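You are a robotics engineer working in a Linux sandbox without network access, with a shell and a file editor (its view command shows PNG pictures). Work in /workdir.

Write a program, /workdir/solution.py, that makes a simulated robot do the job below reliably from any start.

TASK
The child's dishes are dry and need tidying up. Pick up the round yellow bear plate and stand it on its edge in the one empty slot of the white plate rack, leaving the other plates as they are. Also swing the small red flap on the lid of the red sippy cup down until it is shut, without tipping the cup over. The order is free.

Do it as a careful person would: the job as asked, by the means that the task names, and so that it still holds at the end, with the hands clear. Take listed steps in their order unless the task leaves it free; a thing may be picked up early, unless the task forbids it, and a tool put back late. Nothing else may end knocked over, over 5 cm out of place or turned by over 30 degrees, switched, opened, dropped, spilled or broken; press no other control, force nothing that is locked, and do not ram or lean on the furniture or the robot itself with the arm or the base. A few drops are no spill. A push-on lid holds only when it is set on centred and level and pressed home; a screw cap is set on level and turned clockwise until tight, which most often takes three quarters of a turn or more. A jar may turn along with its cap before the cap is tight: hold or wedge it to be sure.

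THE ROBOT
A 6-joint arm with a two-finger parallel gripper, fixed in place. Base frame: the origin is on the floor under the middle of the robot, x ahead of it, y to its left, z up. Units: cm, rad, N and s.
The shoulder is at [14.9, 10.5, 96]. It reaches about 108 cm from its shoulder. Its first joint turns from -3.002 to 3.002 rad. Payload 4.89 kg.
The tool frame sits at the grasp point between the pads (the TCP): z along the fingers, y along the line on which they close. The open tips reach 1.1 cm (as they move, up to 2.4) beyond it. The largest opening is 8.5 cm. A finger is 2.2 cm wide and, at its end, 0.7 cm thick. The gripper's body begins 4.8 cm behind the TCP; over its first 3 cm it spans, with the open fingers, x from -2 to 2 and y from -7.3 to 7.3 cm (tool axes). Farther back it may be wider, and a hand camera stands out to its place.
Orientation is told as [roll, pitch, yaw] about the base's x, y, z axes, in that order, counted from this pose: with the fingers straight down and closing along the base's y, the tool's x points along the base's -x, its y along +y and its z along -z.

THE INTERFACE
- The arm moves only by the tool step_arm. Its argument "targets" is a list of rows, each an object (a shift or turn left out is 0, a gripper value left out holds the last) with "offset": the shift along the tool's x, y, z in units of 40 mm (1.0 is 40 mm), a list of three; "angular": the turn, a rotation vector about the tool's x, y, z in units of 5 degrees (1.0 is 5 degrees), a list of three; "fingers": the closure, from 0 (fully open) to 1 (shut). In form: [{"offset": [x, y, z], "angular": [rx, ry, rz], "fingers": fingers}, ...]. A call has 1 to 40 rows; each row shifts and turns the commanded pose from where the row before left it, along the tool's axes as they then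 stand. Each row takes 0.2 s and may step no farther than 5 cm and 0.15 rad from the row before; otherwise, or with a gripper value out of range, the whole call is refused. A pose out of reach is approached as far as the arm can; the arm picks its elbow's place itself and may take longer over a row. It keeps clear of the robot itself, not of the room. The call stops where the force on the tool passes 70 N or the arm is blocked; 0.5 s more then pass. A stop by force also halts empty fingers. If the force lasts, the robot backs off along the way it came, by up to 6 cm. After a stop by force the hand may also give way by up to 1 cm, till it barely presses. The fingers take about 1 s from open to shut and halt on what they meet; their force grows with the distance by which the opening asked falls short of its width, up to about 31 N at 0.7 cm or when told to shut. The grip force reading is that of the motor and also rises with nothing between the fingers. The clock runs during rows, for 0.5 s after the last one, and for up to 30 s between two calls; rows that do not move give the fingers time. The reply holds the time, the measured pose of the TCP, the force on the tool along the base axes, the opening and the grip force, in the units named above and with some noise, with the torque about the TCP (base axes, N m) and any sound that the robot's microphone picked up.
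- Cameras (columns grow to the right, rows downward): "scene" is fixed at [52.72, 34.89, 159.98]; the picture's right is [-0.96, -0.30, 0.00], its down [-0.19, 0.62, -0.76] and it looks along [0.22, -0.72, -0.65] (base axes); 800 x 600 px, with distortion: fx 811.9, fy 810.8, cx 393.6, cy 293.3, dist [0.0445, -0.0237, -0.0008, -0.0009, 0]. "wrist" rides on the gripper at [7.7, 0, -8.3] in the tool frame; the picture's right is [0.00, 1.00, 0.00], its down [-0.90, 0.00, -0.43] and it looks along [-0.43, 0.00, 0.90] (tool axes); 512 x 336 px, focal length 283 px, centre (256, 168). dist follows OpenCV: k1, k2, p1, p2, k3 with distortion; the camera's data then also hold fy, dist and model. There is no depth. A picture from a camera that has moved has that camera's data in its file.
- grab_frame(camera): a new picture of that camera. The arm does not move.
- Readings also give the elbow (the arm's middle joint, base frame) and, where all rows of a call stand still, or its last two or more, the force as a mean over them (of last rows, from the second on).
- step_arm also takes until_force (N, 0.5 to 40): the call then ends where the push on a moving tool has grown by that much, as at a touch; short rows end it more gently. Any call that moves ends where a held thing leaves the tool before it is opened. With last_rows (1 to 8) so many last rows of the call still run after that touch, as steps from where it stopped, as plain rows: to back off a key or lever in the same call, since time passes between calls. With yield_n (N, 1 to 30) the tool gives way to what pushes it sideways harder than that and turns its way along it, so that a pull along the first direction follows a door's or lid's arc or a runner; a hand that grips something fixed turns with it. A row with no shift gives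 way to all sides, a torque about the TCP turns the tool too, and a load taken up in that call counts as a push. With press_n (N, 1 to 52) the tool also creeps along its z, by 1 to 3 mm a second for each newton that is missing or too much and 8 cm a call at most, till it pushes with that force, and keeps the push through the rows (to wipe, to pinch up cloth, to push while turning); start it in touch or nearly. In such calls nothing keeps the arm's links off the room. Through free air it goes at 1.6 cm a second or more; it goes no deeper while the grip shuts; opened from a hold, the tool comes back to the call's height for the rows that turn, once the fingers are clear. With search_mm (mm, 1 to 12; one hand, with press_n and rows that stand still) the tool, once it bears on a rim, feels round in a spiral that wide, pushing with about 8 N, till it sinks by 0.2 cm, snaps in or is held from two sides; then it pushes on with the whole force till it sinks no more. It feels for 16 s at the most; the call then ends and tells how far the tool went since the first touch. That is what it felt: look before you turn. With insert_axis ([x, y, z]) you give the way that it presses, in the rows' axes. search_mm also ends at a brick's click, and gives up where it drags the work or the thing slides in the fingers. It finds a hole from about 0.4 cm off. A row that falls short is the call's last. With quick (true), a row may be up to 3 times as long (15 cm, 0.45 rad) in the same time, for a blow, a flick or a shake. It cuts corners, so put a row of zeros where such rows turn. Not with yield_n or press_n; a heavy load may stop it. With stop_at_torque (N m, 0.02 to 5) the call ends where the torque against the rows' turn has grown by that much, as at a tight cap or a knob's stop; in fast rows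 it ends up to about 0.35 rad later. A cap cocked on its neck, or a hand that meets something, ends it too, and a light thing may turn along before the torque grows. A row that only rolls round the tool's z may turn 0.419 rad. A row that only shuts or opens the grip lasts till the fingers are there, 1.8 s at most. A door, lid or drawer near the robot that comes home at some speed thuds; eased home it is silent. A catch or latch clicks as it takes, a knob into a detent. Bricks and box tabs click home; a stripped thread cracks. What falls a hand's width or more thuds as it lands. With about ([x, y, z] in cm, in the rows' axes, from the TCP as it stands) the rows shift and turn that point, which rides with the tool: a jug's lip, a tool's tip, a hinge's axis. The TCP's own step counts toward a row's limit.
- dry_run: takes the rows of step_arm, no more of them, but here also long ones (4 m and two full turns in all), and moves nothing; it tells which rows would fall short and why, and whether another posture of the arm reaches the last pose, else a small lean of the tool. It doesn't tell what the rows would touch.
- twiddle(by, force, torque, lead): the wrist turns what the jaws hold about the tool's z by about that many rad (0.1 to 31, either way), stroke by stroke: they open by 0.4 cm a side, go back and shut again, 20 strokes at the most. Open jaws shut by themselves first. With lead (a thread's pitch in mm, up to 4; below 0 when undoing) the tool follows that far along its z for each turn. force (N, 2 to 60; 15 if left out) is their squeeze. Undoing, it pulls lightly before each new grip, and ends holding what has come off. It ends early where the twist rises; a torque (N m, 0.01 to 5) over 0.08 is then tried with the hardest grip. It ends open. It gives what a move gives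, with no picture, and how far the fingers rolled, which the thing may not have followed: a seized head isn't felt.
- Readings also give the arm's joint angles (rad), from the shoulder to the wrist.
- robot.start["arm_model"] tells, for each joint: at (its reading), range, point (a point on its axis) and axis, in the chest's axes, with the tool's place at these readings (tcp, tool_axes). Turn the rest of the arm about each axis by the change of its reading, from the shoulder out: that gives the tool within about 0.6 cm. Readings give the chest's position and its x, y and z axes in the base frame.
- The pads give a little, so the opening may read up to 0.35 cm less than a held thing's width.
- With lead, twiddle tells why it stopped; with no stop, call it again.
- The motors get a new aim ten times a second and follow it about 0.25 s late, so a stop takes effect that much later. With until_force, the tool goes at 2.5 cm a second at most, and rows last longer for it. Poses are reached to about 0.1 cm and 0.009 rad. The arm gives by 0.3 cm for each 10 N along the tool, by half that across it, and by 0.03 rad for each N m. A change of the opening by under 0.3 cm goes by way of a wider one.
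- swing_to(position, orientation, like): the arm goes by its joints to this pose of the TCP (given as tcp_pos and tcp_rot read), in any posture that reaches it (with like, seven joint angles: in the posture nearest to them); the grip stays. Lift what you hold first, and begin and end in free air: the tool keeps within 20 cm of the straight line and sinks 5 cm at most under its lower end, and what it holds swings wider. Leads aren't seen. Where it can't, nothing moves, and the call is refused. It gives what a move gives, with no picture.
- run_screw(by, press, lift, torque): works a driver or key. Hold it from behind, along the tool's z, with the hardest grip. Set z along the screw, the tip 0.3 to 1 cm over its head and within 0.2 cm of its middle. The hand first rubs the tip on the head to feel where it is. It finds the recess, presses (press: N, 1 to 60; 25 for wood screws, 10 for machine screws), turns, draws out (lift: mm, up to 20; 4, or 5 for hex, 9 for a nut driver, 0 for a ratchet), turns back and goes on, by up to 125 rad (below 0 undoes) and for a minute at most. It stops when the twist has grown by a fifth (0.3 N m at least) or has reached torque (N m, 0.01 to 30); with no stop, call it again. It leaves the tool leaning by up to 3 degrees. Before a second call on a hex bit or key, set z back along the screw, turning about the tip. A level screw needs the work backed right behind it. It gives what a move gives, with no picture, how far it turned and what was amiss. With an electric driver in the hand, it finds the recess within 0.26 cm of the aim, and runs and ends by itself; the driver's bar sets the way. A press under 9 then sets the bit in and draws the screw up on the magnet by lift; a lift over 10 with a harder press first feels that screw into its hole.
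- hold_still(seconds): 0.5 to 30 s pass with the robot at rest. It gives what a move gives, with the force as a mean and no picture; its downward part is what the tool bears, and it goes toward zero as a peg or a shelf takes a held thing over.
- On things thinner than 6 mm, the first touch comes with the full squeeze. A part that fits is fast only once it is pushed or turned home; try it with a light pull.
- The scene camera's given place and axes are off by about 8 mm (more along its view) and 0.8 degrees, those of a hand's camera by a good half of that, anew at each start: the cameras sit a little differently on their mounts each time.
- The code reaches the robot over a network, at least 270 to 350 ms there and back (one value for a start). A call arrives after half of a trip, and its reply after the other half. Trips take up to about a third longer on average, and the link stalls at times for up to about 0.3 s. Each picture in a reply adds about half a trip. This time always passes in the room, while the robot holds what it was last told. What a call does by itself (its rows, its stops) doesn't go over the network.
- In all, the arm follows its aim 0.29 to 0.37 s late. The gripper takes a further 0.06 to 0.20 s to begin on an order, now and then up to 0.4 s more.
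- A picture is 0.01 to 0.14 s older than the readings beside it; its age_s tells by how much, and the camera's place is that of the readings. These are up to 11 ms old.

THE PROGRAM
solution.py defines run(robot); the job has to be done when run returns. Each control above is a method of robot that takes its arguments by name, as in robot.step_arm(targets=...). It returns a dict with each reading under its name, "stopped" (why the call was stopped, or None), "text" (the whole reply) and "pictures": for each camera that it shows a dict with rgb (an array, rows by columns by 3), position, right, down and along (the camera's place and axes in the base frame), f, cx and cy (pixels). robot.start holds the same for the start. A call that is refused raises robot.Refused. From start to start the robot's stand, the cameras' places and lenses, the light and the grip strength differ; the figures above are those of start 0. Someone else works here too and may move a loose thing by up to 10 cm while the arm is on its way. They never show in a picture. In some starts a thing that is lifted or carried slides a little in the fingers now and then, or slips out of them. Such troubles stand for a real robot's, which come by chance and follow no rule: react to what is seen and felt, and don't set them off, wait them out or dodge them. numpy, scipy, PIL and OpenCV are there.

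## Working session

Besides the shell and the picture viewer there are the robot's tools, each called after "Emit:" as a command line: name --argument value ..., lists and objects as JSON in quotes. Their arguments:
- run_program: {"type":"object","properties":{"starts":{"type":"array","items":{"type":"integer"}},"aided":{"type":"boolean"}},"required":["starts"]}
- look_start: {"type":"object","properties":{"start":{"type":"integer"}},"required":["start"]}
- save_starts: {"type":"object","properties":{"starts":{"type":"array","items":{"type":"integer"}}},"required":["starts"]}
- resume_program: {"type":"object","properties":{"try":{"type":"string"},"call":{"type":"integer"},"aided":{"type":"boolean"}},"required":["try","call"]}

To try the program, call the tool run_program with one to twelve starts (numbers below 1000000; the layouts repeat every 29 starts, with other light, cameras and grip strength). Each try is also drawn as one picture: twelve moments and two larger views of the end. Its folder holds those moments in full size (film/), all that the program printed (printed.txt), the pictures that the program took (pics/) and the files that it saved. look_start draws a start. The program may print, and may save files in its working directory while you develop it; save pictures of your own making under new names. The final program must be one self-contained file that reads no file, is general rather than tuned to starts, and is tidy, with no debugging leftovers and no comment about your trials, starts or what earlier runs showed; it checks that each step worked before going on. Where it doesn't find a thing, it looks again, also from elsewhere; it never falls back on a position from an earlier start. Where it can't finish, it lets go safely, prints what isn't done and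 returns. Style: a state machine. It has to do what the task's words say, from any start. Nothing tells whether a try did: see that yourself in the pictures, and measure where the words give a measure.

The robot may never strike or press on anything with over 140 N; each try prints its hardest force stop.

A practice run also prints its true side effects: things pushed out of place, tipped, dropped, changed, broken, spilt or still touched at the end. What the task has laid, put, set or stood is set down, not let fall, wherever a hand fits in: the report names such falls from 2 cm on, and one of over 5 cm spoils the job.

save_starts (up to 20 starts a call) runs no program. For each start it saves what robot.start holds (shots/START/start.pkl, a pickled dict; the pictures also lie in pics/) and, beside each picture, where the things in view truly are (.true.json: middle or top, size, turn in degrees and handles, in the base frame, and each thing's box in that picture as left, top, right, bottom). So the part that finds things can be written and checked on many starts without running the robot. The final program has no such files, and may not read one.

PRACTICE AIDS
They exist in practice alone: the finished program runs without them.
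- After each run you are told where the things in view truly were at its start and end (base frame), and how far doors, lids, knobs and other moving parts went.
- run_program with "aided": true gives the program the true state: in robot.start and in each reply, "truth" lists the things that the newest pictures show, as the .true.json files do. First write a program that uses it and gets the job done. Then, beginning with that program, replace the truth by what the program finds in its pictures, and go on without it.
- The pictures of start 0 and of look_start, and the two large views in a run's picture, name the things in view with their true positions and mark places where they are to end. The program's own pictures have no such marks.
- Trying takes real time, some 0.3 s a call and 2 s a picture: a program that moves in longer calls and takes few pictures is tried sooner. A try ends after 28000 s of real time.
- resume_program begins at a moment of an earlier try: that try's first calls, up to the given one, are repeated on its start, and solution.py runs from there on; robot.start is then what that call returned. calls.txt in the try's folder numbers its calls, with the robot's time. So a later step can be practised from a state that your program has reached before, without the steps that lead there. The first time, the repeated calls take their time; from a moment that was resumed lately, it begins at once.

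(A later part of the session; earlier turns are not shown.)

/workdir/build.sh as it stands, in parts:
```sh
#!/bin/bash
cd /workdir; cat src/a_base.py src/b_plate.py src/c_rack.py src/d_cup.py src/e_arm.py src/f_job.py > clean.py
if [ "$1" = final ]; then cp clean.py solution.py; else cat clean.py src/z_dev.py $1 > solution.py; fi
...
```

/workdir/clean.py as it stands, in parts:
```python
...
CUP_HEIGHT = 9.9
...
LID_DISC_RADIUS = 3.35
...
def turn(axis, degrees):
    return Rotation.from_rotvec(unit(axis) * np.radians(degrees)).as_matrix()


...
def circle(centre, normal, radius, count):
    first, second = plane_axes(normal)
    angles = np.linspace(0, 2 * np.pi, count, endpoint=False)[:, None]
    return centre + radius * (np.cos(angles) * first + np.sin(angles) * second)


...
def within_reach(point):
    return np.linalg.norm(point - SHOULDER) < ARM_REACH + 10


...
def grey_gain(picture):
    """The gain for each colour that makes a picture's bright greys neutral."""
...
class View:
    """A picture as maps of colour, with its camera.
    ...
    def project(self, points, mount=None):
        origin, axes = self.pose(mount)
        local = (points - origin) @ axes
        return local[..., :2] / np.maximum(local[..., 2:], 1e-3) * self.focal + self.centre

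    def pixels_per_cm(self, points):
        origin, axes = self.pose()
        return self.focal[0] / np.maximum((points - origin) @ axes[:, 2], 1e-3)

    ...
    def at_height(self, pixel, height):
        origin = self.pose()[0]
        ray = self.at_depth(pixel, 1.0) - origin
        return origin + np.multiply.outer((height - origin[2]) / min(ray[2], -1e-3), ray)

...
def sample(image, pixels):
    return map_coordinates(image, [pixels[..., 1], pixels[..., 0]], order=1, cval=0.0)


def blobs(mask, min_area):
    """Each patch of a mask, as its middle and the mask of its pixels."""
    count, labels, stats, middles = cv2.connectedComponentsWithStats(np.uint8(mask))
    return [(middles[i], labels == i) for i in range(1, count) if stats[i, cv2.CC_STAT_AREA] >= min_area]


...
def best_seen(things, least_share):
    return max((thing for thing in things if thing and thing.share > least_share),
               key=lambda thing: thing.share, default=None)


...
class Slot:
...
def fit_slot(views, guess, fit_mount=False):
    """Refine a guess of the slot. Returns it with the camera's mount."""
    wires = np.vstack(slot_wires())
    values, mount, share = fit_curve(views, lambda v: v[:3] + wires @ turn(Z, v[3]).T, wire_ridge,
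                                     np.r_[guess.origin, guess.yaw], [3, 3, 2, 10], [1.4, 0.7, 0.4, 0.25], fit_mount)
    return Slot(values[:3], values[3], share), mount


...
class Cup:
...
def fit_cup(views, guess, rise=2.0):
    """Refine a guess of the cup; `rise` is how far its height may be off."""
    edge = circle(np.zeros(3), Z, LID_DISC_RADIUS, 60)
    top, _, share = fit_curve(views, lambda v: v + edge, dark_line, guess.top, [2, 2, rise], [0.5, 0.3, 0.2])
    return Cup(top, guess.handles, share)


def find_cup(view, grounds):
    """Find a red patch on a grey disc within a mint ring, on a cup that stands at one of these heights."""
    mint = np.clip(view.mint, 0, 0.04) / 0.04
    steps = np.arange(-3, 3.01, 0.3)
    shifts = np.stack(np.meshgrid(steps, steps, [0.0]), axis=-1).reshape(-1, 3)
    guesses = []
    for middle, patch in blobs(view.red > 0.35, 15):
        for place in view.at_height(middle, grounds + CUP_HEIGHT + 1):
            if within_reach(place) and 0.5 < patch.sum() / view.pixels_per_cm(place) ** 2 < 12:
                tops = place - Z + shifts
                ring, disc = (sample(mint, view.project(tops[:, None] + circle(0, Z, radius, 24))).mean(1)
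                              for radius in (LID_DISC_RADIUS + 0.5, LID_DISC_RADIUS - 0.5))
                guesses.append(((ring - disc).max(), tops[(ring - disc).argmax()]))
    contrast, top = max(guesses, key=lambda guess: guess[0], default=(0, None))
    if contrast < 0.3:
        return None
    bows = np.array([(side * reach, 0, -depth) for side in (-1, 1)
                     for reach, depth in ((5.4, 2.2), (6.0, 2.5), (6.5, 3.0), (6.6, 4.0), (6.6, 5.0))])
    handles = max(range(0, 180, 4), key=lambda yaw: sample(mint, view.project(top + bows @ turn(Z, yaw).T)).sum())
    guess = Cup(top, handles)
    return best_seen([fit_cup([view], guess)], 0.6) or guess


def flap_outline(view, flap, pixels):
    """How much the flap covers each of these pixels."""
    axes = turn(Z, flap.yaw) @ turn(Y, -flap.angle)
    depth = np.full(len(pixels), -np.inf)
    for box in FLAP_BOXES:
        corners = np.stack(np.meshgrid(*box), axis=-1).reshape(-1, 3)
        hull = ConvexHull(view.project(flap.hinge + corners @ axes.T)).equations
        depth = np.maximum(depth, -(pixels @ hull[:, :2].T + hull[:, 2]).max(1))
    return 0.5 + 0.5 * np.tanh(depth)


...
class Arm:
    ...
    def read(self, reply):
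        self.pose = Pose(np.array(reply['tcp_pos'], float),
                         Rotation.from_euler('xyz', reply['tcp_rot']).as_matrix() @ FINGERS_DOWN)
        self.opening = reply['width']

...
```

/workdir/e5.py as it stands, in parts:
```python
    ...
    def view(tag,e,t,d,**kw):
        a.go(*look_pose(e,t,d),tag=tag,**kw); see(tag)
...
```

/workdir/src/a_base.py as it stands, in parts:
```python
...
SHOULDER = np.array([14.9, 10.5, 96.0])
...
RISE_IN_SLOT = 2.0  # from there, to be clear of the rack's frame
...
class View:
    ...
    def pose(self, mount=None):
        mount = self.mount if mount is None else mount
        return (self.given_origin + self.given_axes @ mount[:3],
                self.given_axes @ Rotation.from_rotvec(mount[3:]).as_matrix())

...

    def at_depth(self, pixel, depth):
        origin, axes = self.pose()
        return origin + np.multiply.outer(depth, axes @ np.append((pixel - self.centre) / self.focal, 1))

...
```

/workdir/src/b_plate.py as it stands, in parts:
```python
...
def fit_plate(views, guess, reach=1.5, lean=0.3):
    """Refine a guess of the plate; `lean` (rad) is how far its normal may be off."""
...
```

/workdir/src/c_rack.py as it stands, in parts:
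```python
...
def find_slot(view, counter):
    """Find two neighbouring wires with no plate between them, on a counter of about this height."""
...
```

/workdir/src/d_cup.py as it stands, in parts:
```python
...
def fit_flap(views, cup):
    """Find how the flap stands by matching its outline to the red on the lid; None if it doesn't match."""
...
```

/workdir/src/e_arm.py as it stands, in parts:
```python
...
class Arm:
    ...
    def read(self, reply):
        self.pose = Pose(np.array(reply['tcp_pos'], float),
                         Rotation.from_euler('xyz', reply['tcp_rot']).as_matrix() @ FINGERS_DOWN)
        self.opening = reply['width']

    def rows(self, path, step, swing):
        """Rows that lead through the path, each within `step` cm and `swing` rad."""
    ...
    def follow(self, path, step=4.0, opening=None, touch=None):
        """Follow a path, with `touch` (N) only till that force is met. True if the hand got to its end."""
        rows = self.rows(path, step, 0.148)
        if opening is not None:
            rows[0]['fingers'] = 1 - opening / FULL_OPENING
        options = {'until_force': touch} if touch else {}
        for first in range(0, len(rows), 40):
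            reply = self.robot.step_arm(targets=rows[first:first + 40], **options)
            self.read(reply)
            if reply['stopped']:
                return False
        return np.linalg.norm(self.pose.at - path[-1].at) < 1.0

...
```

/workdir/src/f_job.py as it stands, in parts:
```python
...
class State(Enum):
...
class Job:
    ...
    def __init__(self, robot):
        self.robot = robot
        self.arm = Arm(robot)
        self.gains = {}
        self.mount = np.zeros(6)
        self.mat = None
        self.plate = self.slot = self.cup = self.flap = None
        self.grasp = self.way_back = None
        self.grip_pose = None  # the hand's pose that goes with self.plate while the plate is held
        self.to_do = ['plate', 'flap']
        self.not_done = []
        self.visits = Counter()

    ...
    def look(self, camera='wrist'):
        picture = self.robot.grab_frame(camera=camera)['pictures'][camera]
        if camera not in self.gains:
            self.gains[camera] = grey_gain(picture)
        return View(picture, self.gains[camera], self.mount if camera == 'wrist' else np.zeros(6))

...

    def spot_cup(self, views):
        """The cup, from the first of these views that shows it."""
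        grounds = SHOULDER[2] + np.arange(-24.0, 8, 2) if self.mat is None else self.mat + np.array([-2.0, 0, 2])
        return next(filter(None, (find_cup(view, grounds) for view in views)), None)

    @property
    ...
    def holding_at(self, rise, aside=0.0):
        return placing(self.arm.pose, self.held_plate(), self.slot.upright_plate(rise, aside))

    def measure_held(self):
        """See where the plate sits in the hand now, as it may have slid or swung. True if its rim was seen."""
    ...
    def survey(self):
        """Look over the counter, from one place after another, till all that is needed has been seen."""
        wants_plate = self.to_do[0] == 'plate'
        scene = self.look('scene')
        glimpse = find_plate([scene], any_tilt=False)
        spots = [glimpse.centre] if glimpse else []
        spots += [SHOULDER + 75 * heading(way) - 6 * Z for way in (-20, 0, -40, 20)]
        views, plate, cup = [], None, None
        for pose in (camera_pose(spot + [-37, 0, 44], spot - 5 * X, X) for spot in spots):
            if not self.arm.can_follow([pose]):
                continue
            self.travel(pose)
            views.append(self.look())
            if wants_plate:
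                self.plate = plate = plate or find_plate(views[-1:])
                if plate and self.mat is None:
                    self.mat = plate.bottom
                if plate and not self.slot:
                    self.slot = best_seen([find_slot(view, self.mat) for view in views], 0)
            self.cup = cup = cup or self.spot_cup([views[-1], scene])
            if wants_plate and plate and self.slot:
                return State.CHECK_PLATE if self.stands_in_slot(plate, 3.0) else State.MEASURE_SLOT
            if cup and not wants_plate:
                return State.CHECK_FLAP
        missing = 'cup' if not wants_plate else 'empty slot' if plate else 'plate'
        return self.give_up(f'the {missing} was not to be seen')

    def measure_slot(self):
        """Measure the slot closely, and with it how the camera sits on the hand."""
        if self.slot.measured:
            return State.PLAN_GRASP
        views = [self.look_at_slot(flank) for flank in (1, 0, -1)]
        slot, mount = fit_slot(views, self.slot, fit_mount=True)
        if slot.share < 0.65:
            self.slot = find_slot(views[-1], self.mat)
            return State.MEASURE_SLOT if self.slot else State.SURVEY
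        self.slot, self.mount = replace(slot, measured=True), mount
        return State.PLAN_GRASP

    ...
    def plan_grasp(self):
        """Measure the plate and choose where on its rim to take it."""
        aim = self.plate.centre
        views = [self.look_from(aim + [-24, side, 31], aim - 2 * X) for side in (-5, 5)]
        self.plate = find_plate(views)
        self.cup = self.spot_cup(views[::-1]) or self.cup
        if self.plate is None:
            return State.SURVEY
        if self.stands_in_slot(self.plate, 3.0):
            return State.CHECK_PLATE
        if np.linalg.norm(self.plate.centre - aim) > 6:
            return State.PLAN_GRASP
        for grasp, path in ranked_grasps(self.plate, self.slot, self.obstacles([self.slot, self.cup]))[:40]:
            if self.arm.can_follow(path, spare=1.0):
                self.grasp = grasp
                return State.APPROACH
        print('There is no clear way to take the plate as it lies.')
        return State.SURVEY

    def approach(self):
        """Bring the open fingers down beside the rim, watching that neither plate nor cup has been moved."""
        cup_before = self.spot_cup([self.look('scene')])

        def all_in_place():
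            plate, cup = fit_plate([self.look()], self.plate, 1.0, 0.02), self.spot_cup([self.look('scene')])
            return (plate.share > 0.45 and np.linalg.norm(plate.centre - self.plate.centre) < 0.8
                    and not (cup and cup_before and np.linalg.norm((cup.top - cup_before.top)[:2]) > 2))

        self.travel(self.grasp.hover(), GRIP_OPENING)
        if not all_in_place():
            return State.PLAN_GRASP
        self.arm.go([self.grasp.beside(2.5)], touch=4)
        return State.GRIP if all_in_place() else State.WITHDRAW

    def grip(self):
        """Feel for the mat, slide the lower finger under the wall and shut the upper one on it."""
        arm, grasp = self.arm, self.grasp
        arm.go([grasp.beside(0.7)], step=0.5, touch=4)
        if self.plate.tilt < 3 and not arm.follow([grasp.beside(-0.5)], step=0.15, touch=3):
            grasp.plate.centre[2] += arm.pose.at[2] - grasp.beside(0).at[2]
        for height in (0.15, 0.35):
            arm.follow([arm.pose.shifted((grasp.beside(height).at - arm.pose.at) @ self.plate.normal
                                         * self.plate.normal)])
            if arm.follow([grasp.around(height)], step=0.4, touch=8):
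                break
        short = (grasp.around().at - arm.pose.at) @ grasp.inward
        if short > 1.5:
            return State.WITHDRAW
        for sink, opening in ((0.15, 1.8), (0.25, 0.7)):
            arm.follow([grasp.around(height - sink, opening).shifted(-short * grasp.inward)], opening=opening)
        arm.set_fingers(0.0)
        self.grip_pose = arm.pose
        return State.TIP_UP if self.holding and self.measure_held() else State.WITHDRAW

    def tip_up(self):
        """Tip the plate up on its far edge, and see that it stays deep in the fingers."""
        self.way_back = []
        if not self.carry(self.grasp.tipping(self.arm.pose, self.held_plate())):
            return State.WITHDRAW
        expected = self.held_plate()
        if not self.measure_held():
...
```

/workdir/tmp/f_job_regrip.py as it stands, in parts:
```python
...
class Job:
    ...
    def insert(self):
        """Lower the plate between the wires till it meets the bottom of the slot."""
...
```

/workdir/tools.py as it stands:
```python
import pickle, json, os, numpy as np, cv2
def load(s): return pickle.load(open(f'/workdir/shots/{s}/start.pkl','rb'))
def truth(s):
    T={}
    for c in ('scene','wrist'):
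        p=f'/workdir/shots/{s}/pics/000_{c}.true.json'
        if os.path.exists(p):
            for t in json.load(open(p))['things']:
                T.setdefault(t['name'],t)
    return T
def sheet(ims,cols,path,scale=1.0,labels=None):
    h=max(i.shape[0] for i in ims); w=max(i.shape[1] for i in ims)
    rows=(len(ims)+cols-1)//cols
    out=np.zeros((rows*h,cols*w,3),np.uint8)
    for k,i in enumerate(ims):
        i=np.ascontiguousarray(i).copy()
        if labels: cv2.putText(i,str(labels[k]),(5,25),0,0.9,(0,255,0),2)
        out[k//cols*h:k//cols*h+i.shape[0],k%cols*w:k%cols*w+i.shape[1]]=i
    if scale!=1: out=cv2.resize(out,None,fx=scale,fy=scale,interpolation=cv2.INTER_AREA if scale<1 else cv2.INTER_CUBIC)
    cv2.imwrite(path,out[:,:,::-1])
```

View /workdir/tmp/v1.png

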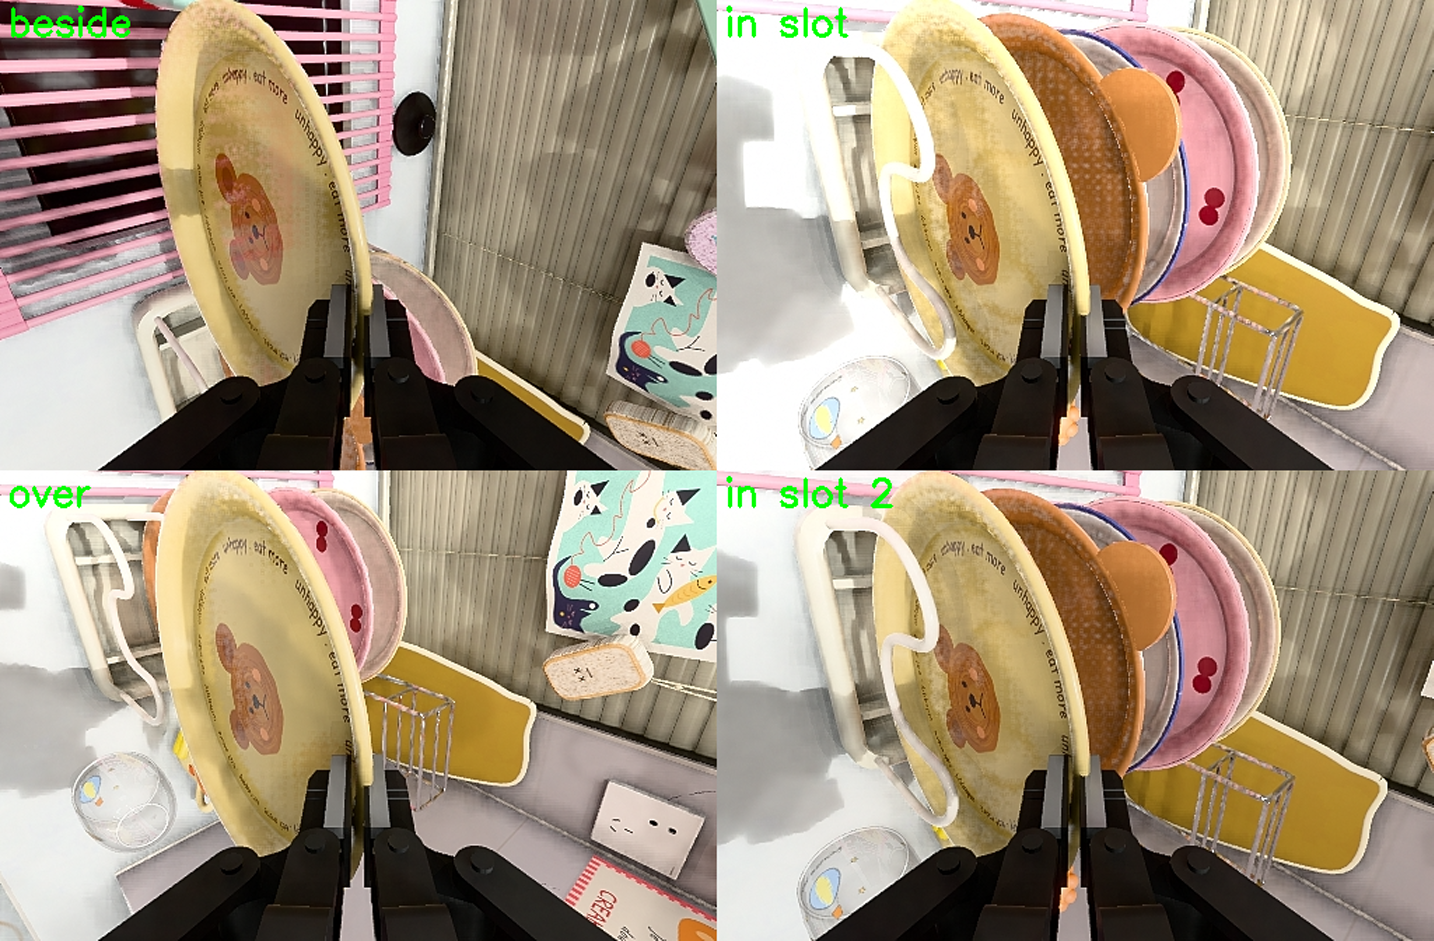

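```bash
cd /workdir; grep -n -A12 '^CHECK_FLAP' runs/021_start33/moves.txt | cut -c1-100,170-330 | head -50; cat > tmp/c1.py <<'E'
import sys; sys.path.insert(0,'/workdir')
exec(open('/workdir/clean.py').read())
import pickle
from tools import sheet
np.set_printoptions(precision=2,suppress=True,linewidth=170)
L=pickle.load(open('/workdir/runs/021_start33/log.pkl','rb'))
pics=[(s,r['pictures']['wrist'],r.get('truth')) for s,r in L if 'wrist' in r.get('pictures',{}) and 'tcp_pos' not in r or s=='check_flap' and 'wrist' in r.get('pictures',{})]
g=grey_gain([r['pictures']['wrist'] for s,r in L if 'wrist' in r.get('pictures',{})][0])
cf=[p for s,p,t in pics if s=='check_flap']
print(len(cf))
for p in cf:
    v=View(p,g,np.zeros(6)); c=find_cup(v,88.8+np.array([-2.,0,2])); print(c)
sheet([p['rgb'] for p in cf[:6]],3,'/workdir/tmp/v1.png',1.0)
E
python tmp/c1.py
```

```text
74:CHECK_FLAP
75-   45 8  [77.94, -2.11, 113.16] F [-0.6, 0.6, 0.5] w 0.0 t 105.8   
76-   46 pic {'camera': 'wrist'}
77-      TRUTH yellow bear plate [ 80.2 -30.9  98.8] 90.0 85 None
78-   47 8  [77.68, 5.44, 110.19] F [0.0, 0.0, -0.1] w 0.0 t 108.9   
79-   48 pic {'camera': 'wrist'}
80-   -> CHECK_FLAP cpu 0.1 plate (array([ 80.17, -30.94,  99.25]), array([-1.  ,  0.  ,  0.09]), np1), np.float64(0.84)) cup (array([ 80.15,   2.95, 101.09]), 108, 0.0) flap None grasp (-6, 1, 6)
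81:CHECK_FLAP
82-   49 8  [76.07, -1.69, 115.43] F [-0.8, -0.4, -0.6] w 0.0 t 112.2   
83-   50 pic {'camera': 'wrist'}
84-   51 8  [76.06, 6.2, 112.5] F [0.8, -0.4, -0.1] w 0.0 t 115.4   
85-   52 pic {'camera': 'wrist'}
86-   -> CHECK_FLAP cpu 0.1 plate (array([ 80.17, -30.94,  99.25]), array([-1.  ,  0.  ,  0.09]), np1), np.float64(0.84)) cup (array([80.53,  2.91, 99.09]), 104, 0.0) flap None grasp (-6, 1, 6)
87:CHECK_FLAP
88-   53 8  [76.54, -1.76, 113.42] F [-0.1, -0.5, -0.1] w 0.0 t 118.6   
89-   54 pic {'camera': 'wrist'}
90-   55 8  [76.5, 6.15, 110.38] F [1.0, 0.4, -0.5] w 0.0 t 121.8   
91-   56 pic {'camera': 'wrist'}
92-   -> SHUT_FLAP cpu 0.3 plate (array([ 80.17, -30.94,  99.25]), array([-1.  ,  0.  ,  0.09]), np.), np.float64(0.84)) cup (array([81.85,  2.32, 98.79]), 96, np.float64(0.88)) flap [184.86 106.26] grasp (-6, 1, 6)
93-SHUT_FLAP
94-   57 dry every row is in reach
95-   58 8  [84.48, 2.57, 108.24] F [-0.3, 0.3, 0.2] w 0.0 t 125.5   
96-   59 pic {'camera': 'wrist'}
97-   60 11 3 [84.5, 2.57, 103.02] F [-0.5, 0.3, 0.4] w 0.0 t 129.2   
98-   61 10 3 [79.99, 2.15, 102.89] F [0.4, 0.2, 0.7] w 0.0 t 132.3   
99-   62 9 6 [79.77, 2.15, 101.94] F [0.5, 0.4, 0.8] w 0.0 t 135.0 stopped in row 9: the force on th
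--
102:CHECK_FLAP
103-   64 8  [77.9, -2.17, 113.16] F [-0.4, -0.4, 0.7] w 0.0 t 139.4   
104-   65 pic {'camera': 'wrist'}
105-      TRUTH sippy cup flap [80.2  2.3 99.3] None None -0.0
106-   66 8  [77.75, 5.48, 110.23] F [-0.5, 0.0, 0.6] w 0.0 t 142.7   
107-   67 pic {'camera': 'wrist'}
108-   -> FINISH cpu 0.4 plate (array([ 80.17, -30.94,  99.25]), array([-1.  ,  0.  ,  0.09]), np.fl np.float64(0.84)) cup (array([81.81,  2.33, 98.8 ]), 96, np.float64(0.86)) flap [183.43  -0.5 ] grasp (-6, 1, 6)
109-FINISH
110-   68 5  [65.76, 5.46, 118.13] F [0.1, -0.2, 0.3] w 0.0 t 145.7   
111-   -> None cpu 0.0 plate (array([ 80.17, -30.94,  99.25]), array([-1.  ,  0.  ,  0.09]), np.floap.float64(0.84)) cup (array([81.81,  2.33, 98.8 ]), 96, np.float64(0.86)) flap [183.43  -0.5 ] grasp (-6, 1, 6)
8
Cup(top=array([82.68,  2.28, 98.14]), handles=96, share=np.float64(0.9333333333333333))
Cup(top=array([81.87,  2.18, 99.31]), handles=96, share=np.float64(0.8833333333333333))
Cup(top=array([82.28,  1.99, 98.57]), handles=100, share=np.float64(0.85))
Cup(top=array([82.16,  2.04, 98.84]), handles=96, share=np.float64(0.7666666666666667))
Cup(top=array([82.21,  1.93, 98.83]), handles=96, share=np.float64(0.9333333333333333))
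Cup(top=array([81.9 ,  2.16, 99.32]), handles=92, share=np.float64(0.9))
Cup(top=array([82.72,  2.3 , 98.09]), handles=96, share=np.float64(0.9333333333333333))
Cup(top=array([81.86,  2.18, 99.32]), handles=96, share=np.float64(0.8166666666666667))
```

View /workdir/tmp/v1.png

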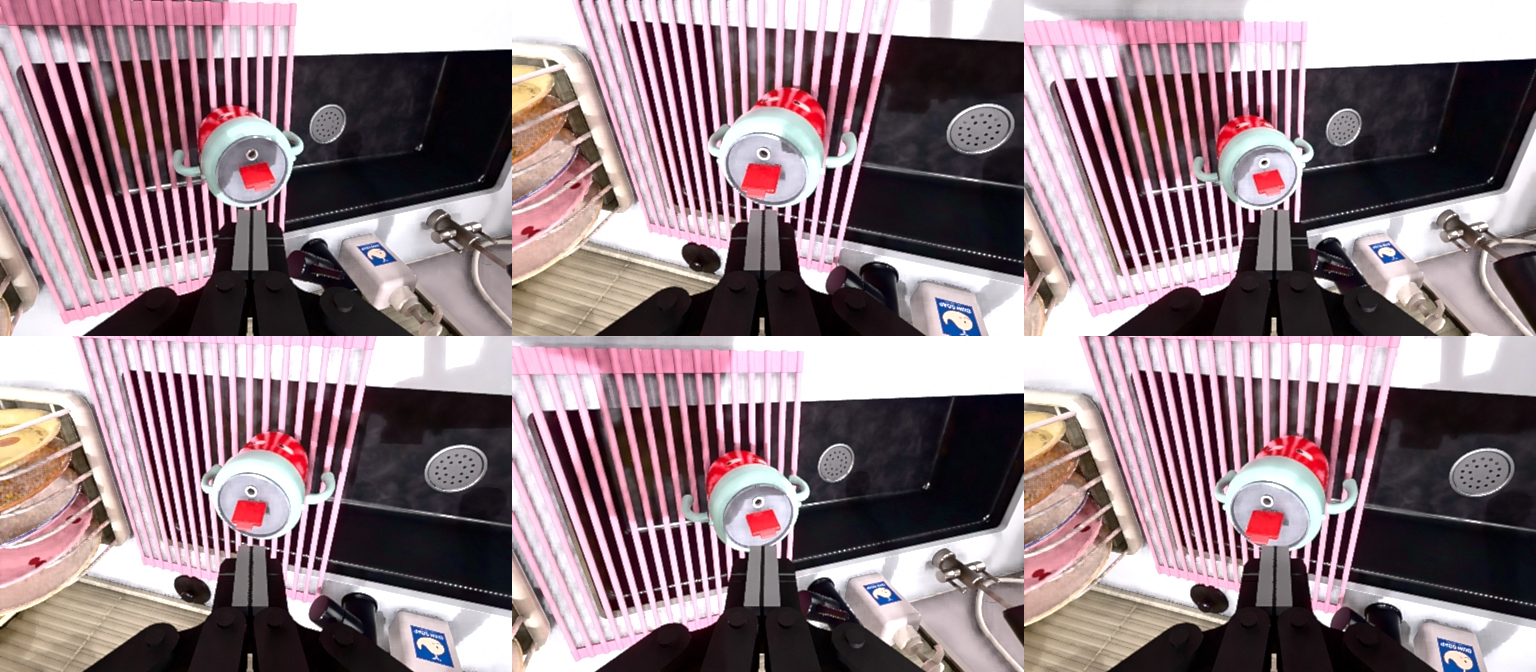

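```bash
cd /workdir; python - <<'E'
import re
p='src/d_cup.py'; s=open(p).read()
old=s[s.index('def find_cup'):s.index('def flap_outline')]
new='''def guess_cups(view, grounds):
    """Red patches on a grey disc within a mint ring, as cups that stand at these heights; the likeliest first."""
    mint = np.clip(view.mint, 0, 0.04) / 0.04
    steps = np.arange(-3, 3.01, 0.3)
    shifts = np.stack(np.meshgrid(steps, steps, [0.0]), axis=-1).reshape(-1, 3)
    bows = np.array([(side * reach, 0, -depth) for side in (-1, 1)
                     for reach, depth in ((5.4, 2.2), (6.0, 2.5), (6.5, 3.0), (6.6, 4.0), (6.6, 5.0))])
    lids = []
    for middle, patch in blobs(view.red > 0.35, 15):
        for place in view.at_height(middle, grounds + CUP_HEIGHT + 1):
            if within_reach(place) and 0.5 < patch.sum() / view.pixels_per_cm(place) ** 2 < 12:
                tops = place - Z + shifts
                ring, disc = (sample(mint, view.project(tops[:, None] + circle(0, Z, radius, 24))).mean(1)
                              for radius in (LID_DISC_RADIUS + 0.5, LID_DISC_RADIUS - 0.5))
                lids.append(((ring - disc).max(), tops[(ring - disc).argmax()]))
    lids.sort(key=lambda lid: -lid[0])

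    def handles(top):
        return max(range(0, 180, 4), key=lambda yaw: sample(mint, view.project(top + bows @ turn(Z, yaw).T)).sum())

    return [Cup(top, handles(top)) for contrast, top in lids[:4] if contrast > 0.3]


def find_cup(views, grounds):
    """The cup as it best fits these views or, where they are too coarse for a fit, the likeliest guess."""
    guesses = [guess for view in views for guess in guess_cups(view, grounds)]
    return best_seen([fit_cup(views, guess) for guess in guesses], 0.6) or next(iter(guesses), None)


'''
open('tmp/d_new.py','w').write(s.replace(old,new))
E
cat > tmp/c2.py <<'E'
import sys; sys.path.insert(0,'/workdir')
exec(open('/workdir/clean.py').read())
old_find=find_cup
exec(open('/workdir/tmp/d_new.py').read())
import pickle,glob,time
from multiprocessing import Pool
np.set_printoptions(precision=2,suppress=True,linewidth=170)
def one(d):
    L=pickle.load(open(d+'/log.pkl','rb'))
    W=[(s,r['pictures']['wrist']) for s,r in L if 'wrist' in r.get('pictures',{}) and 'tcp_pos' not in r]
    if not W: W=[(s,r['pictures']['wrist']) for s,r in L if 'wrist' in r.get('pictures',{})]
    g=grey_gain(W[0][1])
    T=[np.array(t.get('top',t.get('centre'))) for s,r in L for t in r.get('truth',[]) if t['name']=='sippy cup lid']
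    sl=[p for s,p in W if s=='measure_slot'][:3]
    S=[t for s,r in L for t in r.get('truth',[]) if t['name']=='front plate rack slot']
    k=int(d.split('start')[1])%29; k={21:1,22:2,23:1,24:2,25:1,26:2,27:1,28:2}.get(k,k%3); sh=np.array([[0,0,0],[5,5,0],[-5,5,0]][k],float)
    top=np.array([76.8,-2.6,98.75])+sh
    mount=fit_slot([View(p,g,np.zeros(6)) for p in sl],Slot(np.array([74.7,-35.9,88])+sh,0),True)[1]
    out=[]
    for st,n in (('survey',1),('plan_grasp',2),('check_flap',2)):
        V=[View(p,g,mount if st!='survey' else np.zeros(6)) for s,p in W if s==st][:n][::-1]
        for mat in (88.0,88.8,89.6,91.2):
            c=find_cup(V,mat+np.array([-2.,0,2]))
            out.append('%4.1f/%2d'%(np.linalg.norm(c.top-top),c.share*100) if c else '  none ')
        out.append('|')
    return d[-11:]+' '+' '.join(out)
with Pool(4) as P:
    for l in P.map(one,sorted(glob.glob('/workdir/runs/01[6-9]_*')+glob.glob('/workdir/runs/021_*'))): print(l)
E
nproc; time python tmp/c2.py
```

```text
2
016_start19  2.4/100  2.3/100  2.3/100  2.1/98 |  0.2/87  0.1/87  0.1/87  0.1/87 |  0.1/93  0.1/93  0.1/93  0.1/92 |
016_start28  0.9/95  1.0/95  1.0/95  0.9/96 |  0.1/86  0.7/90  0.1/85  0.2/85 |  0.1/93  0.1/93  0.1/92  0.1/93 |
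016_start30  2.8/95  2.7/95  2.6/95  2.5/95 |  0.1/86  0.1/86  0.1/86  0.1/86 |  0.0/86  0.0/86  0.0/88  0.0/88 |
016_start31  1.8/95  1.4/98  1.3/98  1.3/98 |  0.1/86  0.1/86  0.1/86  0.1/86 |  0.1/93  0.1/93  0.1/93  0.1/92 |
016_start32  2.5/100  2.4/100  2.3/100  2.1/100 |  0.1/86  0.1/87  0.1/85  0.1/86 |  0.1/92  0.1/90  0.1/90  0.1/90 |
016_start33  1.1/95  1.5/95  1.1/93  0.9/91 |  0.2/83  0.1/84  0.2/84  0.2/83 |  0.1/85  0.1/85  0.1/85  0.1/85 |
017_start40  1.5/100  1.2/98  1.3/100  1.2/100 |  0.2/83  0.2/82  0.2/83  0.2/83 |  0.1/92  0.1/91  0.1/92  0.1/91 |
017_start41  1.8/96  1.9/96  1.9/96  1.7/96 |  0.2/89  0.7/91  0.2/90  0.2/88 |  0.1/93  0.1/93  0.1/93  0.1/93 |
017_start42  1.9/93  1.1/93  0.9/93  1.1/93 |  0.2/86  0.2/86  0.2/85  0.2/85 |  0.1/92  0.1/92  0.1/92  0.1/92 |
017_start43  0.7/95  0.7/95  0.7/95  0.7/95 |  0.2/89  0.2/88  0.2/87  0.2/86 |  0.1/95  0.1/94  0.1/95  0.1/94 |
017_start44  1.1/93  1.1/91  5.2/68 11.0/75 |  0.2/85  0.1/86  0.2/85  0.2/86 |  0.1/93  0.1/93  0.1/94  0.1/93 |
017_start45  1.7/90  1.5/88  1.5/91  1.3/88 |  0.1/85  0.1/85  0.1/85  0.1/84 |  0.1/90  0.1/89  0.1/90  0.1/89 |
017_start46  1.3/100  1.4/100  1.3/100  1.2/100 |  0.2/90  0.2/90  0.2/90  0.2/90 |  0.1/94  0.1/95  0.1/95  0.1/93 |
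017_start47  1.8/96  2.0/96  1.8/96  1.7/96 |  0.2/92  0.1/90  0.1/90  0.1/90 |  0.1/93  0.0/91  0.1/92  0.1/92 |
017_start48  1.7/100  1.8/100  1.7/100  1.6/100 |  0.1/90  0.1/90  0.1/90  0.1/90 |  0.1/94  0.1/94  0.1/94  0.1/94 |
017_start49  0.7/76  0.7/76  0.7/76  0.8/76 |  0.2/85  0.2/85  0.2/85  0.2/85 |  0.1/86  0.1/77  0.1/83  0.1/78 |
017_start50  2.3/100  2.2/100  2.1/100  2.0/100 |  0.1/86  0.1/86  0.1/86  0.1/86 |  0.1/93  0.1/93  0.1/93  0.1/93 |
017_start51  1.2/100  1.1/100  1.2/100  1.1/100 |  0.2/85  0.2/85  0.3/85  0.3/85 |  0.1/91  0.1/91  0.1/91  0.1/91 |
018_start33  0.8/81  0.8/83  0.8/81  0.8/83 |  0.1/86  0.1/86  0.1/87  0.1/86 |  0.1/87  0.1/88  0.1/88  0.1/88 |
018_start41  1.8/96  1.7/96  1.8/96  1.7/96 |  0.2/88  0.2/87  0.2/87  0.2/87 |  0.2/94  0.1/94  0.2/92  0.2/92 |
018_start46  1.3/100  1.4/100  1.3/100  1.2/100 |  0.2/88  0.2/87  0.2/88  0.2/88 |  0.1/95  0.1/94  0.1/95  0.1/94 |
019_start33  1.2/83  1.6/83  0.8/80  0.8/80 |  0.1/85  0.1/85  0.1/85  0.1/85 |  0.1/90  0.1/91  0.1/90  0.1/90 |
019_start41  1.7/95  1.8/95  1.8/95  1.6/95 |  0.2/87  0.2/87  0.2/87  0.2/86 |  0.1/91  0.1/90  0.0/90  0.1/90 |
019_start46  1.3/100  1.5/100  1.4/100  1.2/100 |  0.2/88  0.2/90  0.2/90  0.2/89 |  0.1/92  0.1/93  0.1/91  0.1/89 |
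021_start12  1.0/91  0.8/91  1.1/91  0.7/90 |  0.8/88  0.7/93  0.2/86  0.2/85 |  0.1/91  0.0/89  0.1/91  0.1/88 |
021_start30  2.8/95  2.7/95  2.7/95  2.5/95 |  0.2/85  0.1/85  0.1/87  0.1/86 |  0.0/90  0.0/89  0.0/90  0.0/89 |
021_start33  0.9/86  1.5/88  1.0/86  0.8/86 |  0.1/85  0.1/85  0.1/85  0.1/85 |  0.1/85  0.1/85  0.1/83  0.1/83 |
021_start41  1.8/96  1.7/96  1.8/96  1.7/96 |  0.2/88  0.2/87  0.2/87  0.2/87 |  0.1/91  0.0/93  0.1/90  0.1/90 |
021_start46  1.3/100  1.4/100  1.2/100  1.1/100 |  0.2/90  0.2/89  0.2/90  0.2/89 |  0.1/94  0.1/93  0.1/93  0.1/94 |
021_start50  2.3/100  2.2/100  2.1/100  1.9/100 |  0.2/90  0.1/87  0.1/88  0.1/87 |  0.1/93  0.1/92  0.1/92  0.1/92 |
real	0m43.112s
user	1m22.193s
sys	0m0.738s
```

```bash
cd /workdir; cp tmp/d_new.py src/d_cup.py; python - <<'E'
p='src/f_job.py'; s=open(p).read()
def rep(a,b):
    global s
    assert s.count(a)==1,(s.count(a),a)
    s=s.replace(a,b)
rep('''    def spot_cup(self, views):
        """The cup, from the first of these views that shows it."""
        grounds = SHOULDER[2] + np.arange(-24.0, 8, 2) if self.mat is None else self.mat + np.array([-2.0, 0, 2])
        return next(filter(None, (find_cup(view, grounds) for view in views)), None)
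''','''    def spot_cup(self, views):
        if self.counter is None:
            return find_cup(views, SHOULDER[2] + np.arange(-24.0, 8, 2))
        return find_cup(views, self.counter + np.array([-2.0, 0.0, 2.0]))
''')
rep("        self.mat = None\n","        self.counter = None  # its height\n")
rep('''                if plate and self.mat is None:
                    self.mat = plate.bottom
''','''                if plate and self.counter is None:
                    self.counter = plate.bottom
''')
rep("find_slot(view, self.mat) for","find_slot(view, self.counter) for")
rep("cup or self.spot_cup([views[-1], scene])","cup or self.spot_cup(views[-1:]) or self.spot_cup([scene])")
rep("find_slot(views[-1], self.mat)","find_slot(views[-1], self.counter)")
rep("self.slot, self.mount = replace(slot, measured=True), mount","self.slot, self.mount, self.counter = replace(slot, measured=True), mount, slot.origin[2]")
rep("self.cup = self.spot_cup(views[::-1]) or self.cup","self.cup = self.spot_cup(views) or self.cup")
rep('''        cup_before = self.spot_cup([self.look('scene')])

        def all_in_place():
            plate, cup = fit_plate([self.look()], self.plate, 1.0, 0.02), self.spot_cup([self.look('scene')])
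            return (plate.share > 0.45 and np.linalg.norm(plate.centre - self.plate.centre) < 0.8
                    and not (cup and cup_before and np.linalg.norm((cup.top - cup_before.top)[:2]) > 2))
''','''        cup_before = self.spot_cup([self.look('scene')])

        def all_in_place():
            plate, scene = fit_plate([self.look()], self.plate, 1.0, 0.02), self.look('scene')
            cup = self.spot_cup([scene])
            return (plate.share > 0.45 and np.linalg.norm(plate.centre - self.plate.centre) < 0.8
                    and not (cup and cup_before and scene.apart(cup.top, cup_before.top) > 1.5))
''')
rep('''        self.measure_held()
        inside, bottom = self.holding_at(RISE_IN_SLOT), self.holding_at(-RISE_IN_SLOT)
        touched = not self.arm.follow([inside, bottom], step=0.2, touch=4)
        if not self.holding:
            return State.WITHDRAW
        if touched and self.arm.pose.at[2] < inside.at[2] - RISE_IN_SLOT / 2:
            return State.RELEASE
''','''        self.arm.follow([self.holding_at(-RISE_IN_SLOT)], step=0.2, touch=4)
        if not self.holding:
            return State.WITHDRAW
        if self.arm.stopped:
            return State.RELEASE
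''')
rep('''        self.cup = self.spot_cup(views[::-1])
        if self.cup is None:
            return State.SURVEY
        cup = fit_cup(views, self.cup)
        self.flap = fit_flap(views, cup) if cup.share > 0.6 and np.linalg.norm(cup.top - aim) < 4 else None
        if self.flap is None:
            return State.CHECK_FLAP
        self.cup = cup
''','''        self.cup = cup = self.spot_cup(views)
        if cup is None:
            return State.SURVEY
        self.flap = fit_flap(views, cup) if cup.share > 0.6 and np.linalg.norm(cup.top - aim) < 4 else None
        if self.flap is None:
            return State.CHECK_FLAP
''')
open(p,'w').write(s)
p='src/e_arm.py'; s=open(p).read()
rep("        self.opening = reply['width']\n","        self.opening = reply['width']\n        self.stopped = bool(reply.get('stopped'))\n")
rep("""            reply = self.robot.step_arm(targets=rows[first:first + 40], **options)
            self.read(reply)
            if reply['stopped']:
""","""            self.read(self.robot.step_arm(targets=rows[first:first + 40], **options))
            if self.stopped:
""")
open(p,'w').write(s)
p='src/a_base.py'; s=open(p).read()
rep('''    def at_depth(self, pixel, depth):''','''    def apart(self, point, other):
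        """How far two points lie from each other across the line of sight."""
        return np.linalg.norm(self.project(point) - self.project(other)) / self.pixels_per_cm(point)

    def at_depth(self, pixel, depth):''')
open(p,'w').write(s)
E
./build.sh; grep -n "self.mat" src/*.py
```

```text
(no output)
```

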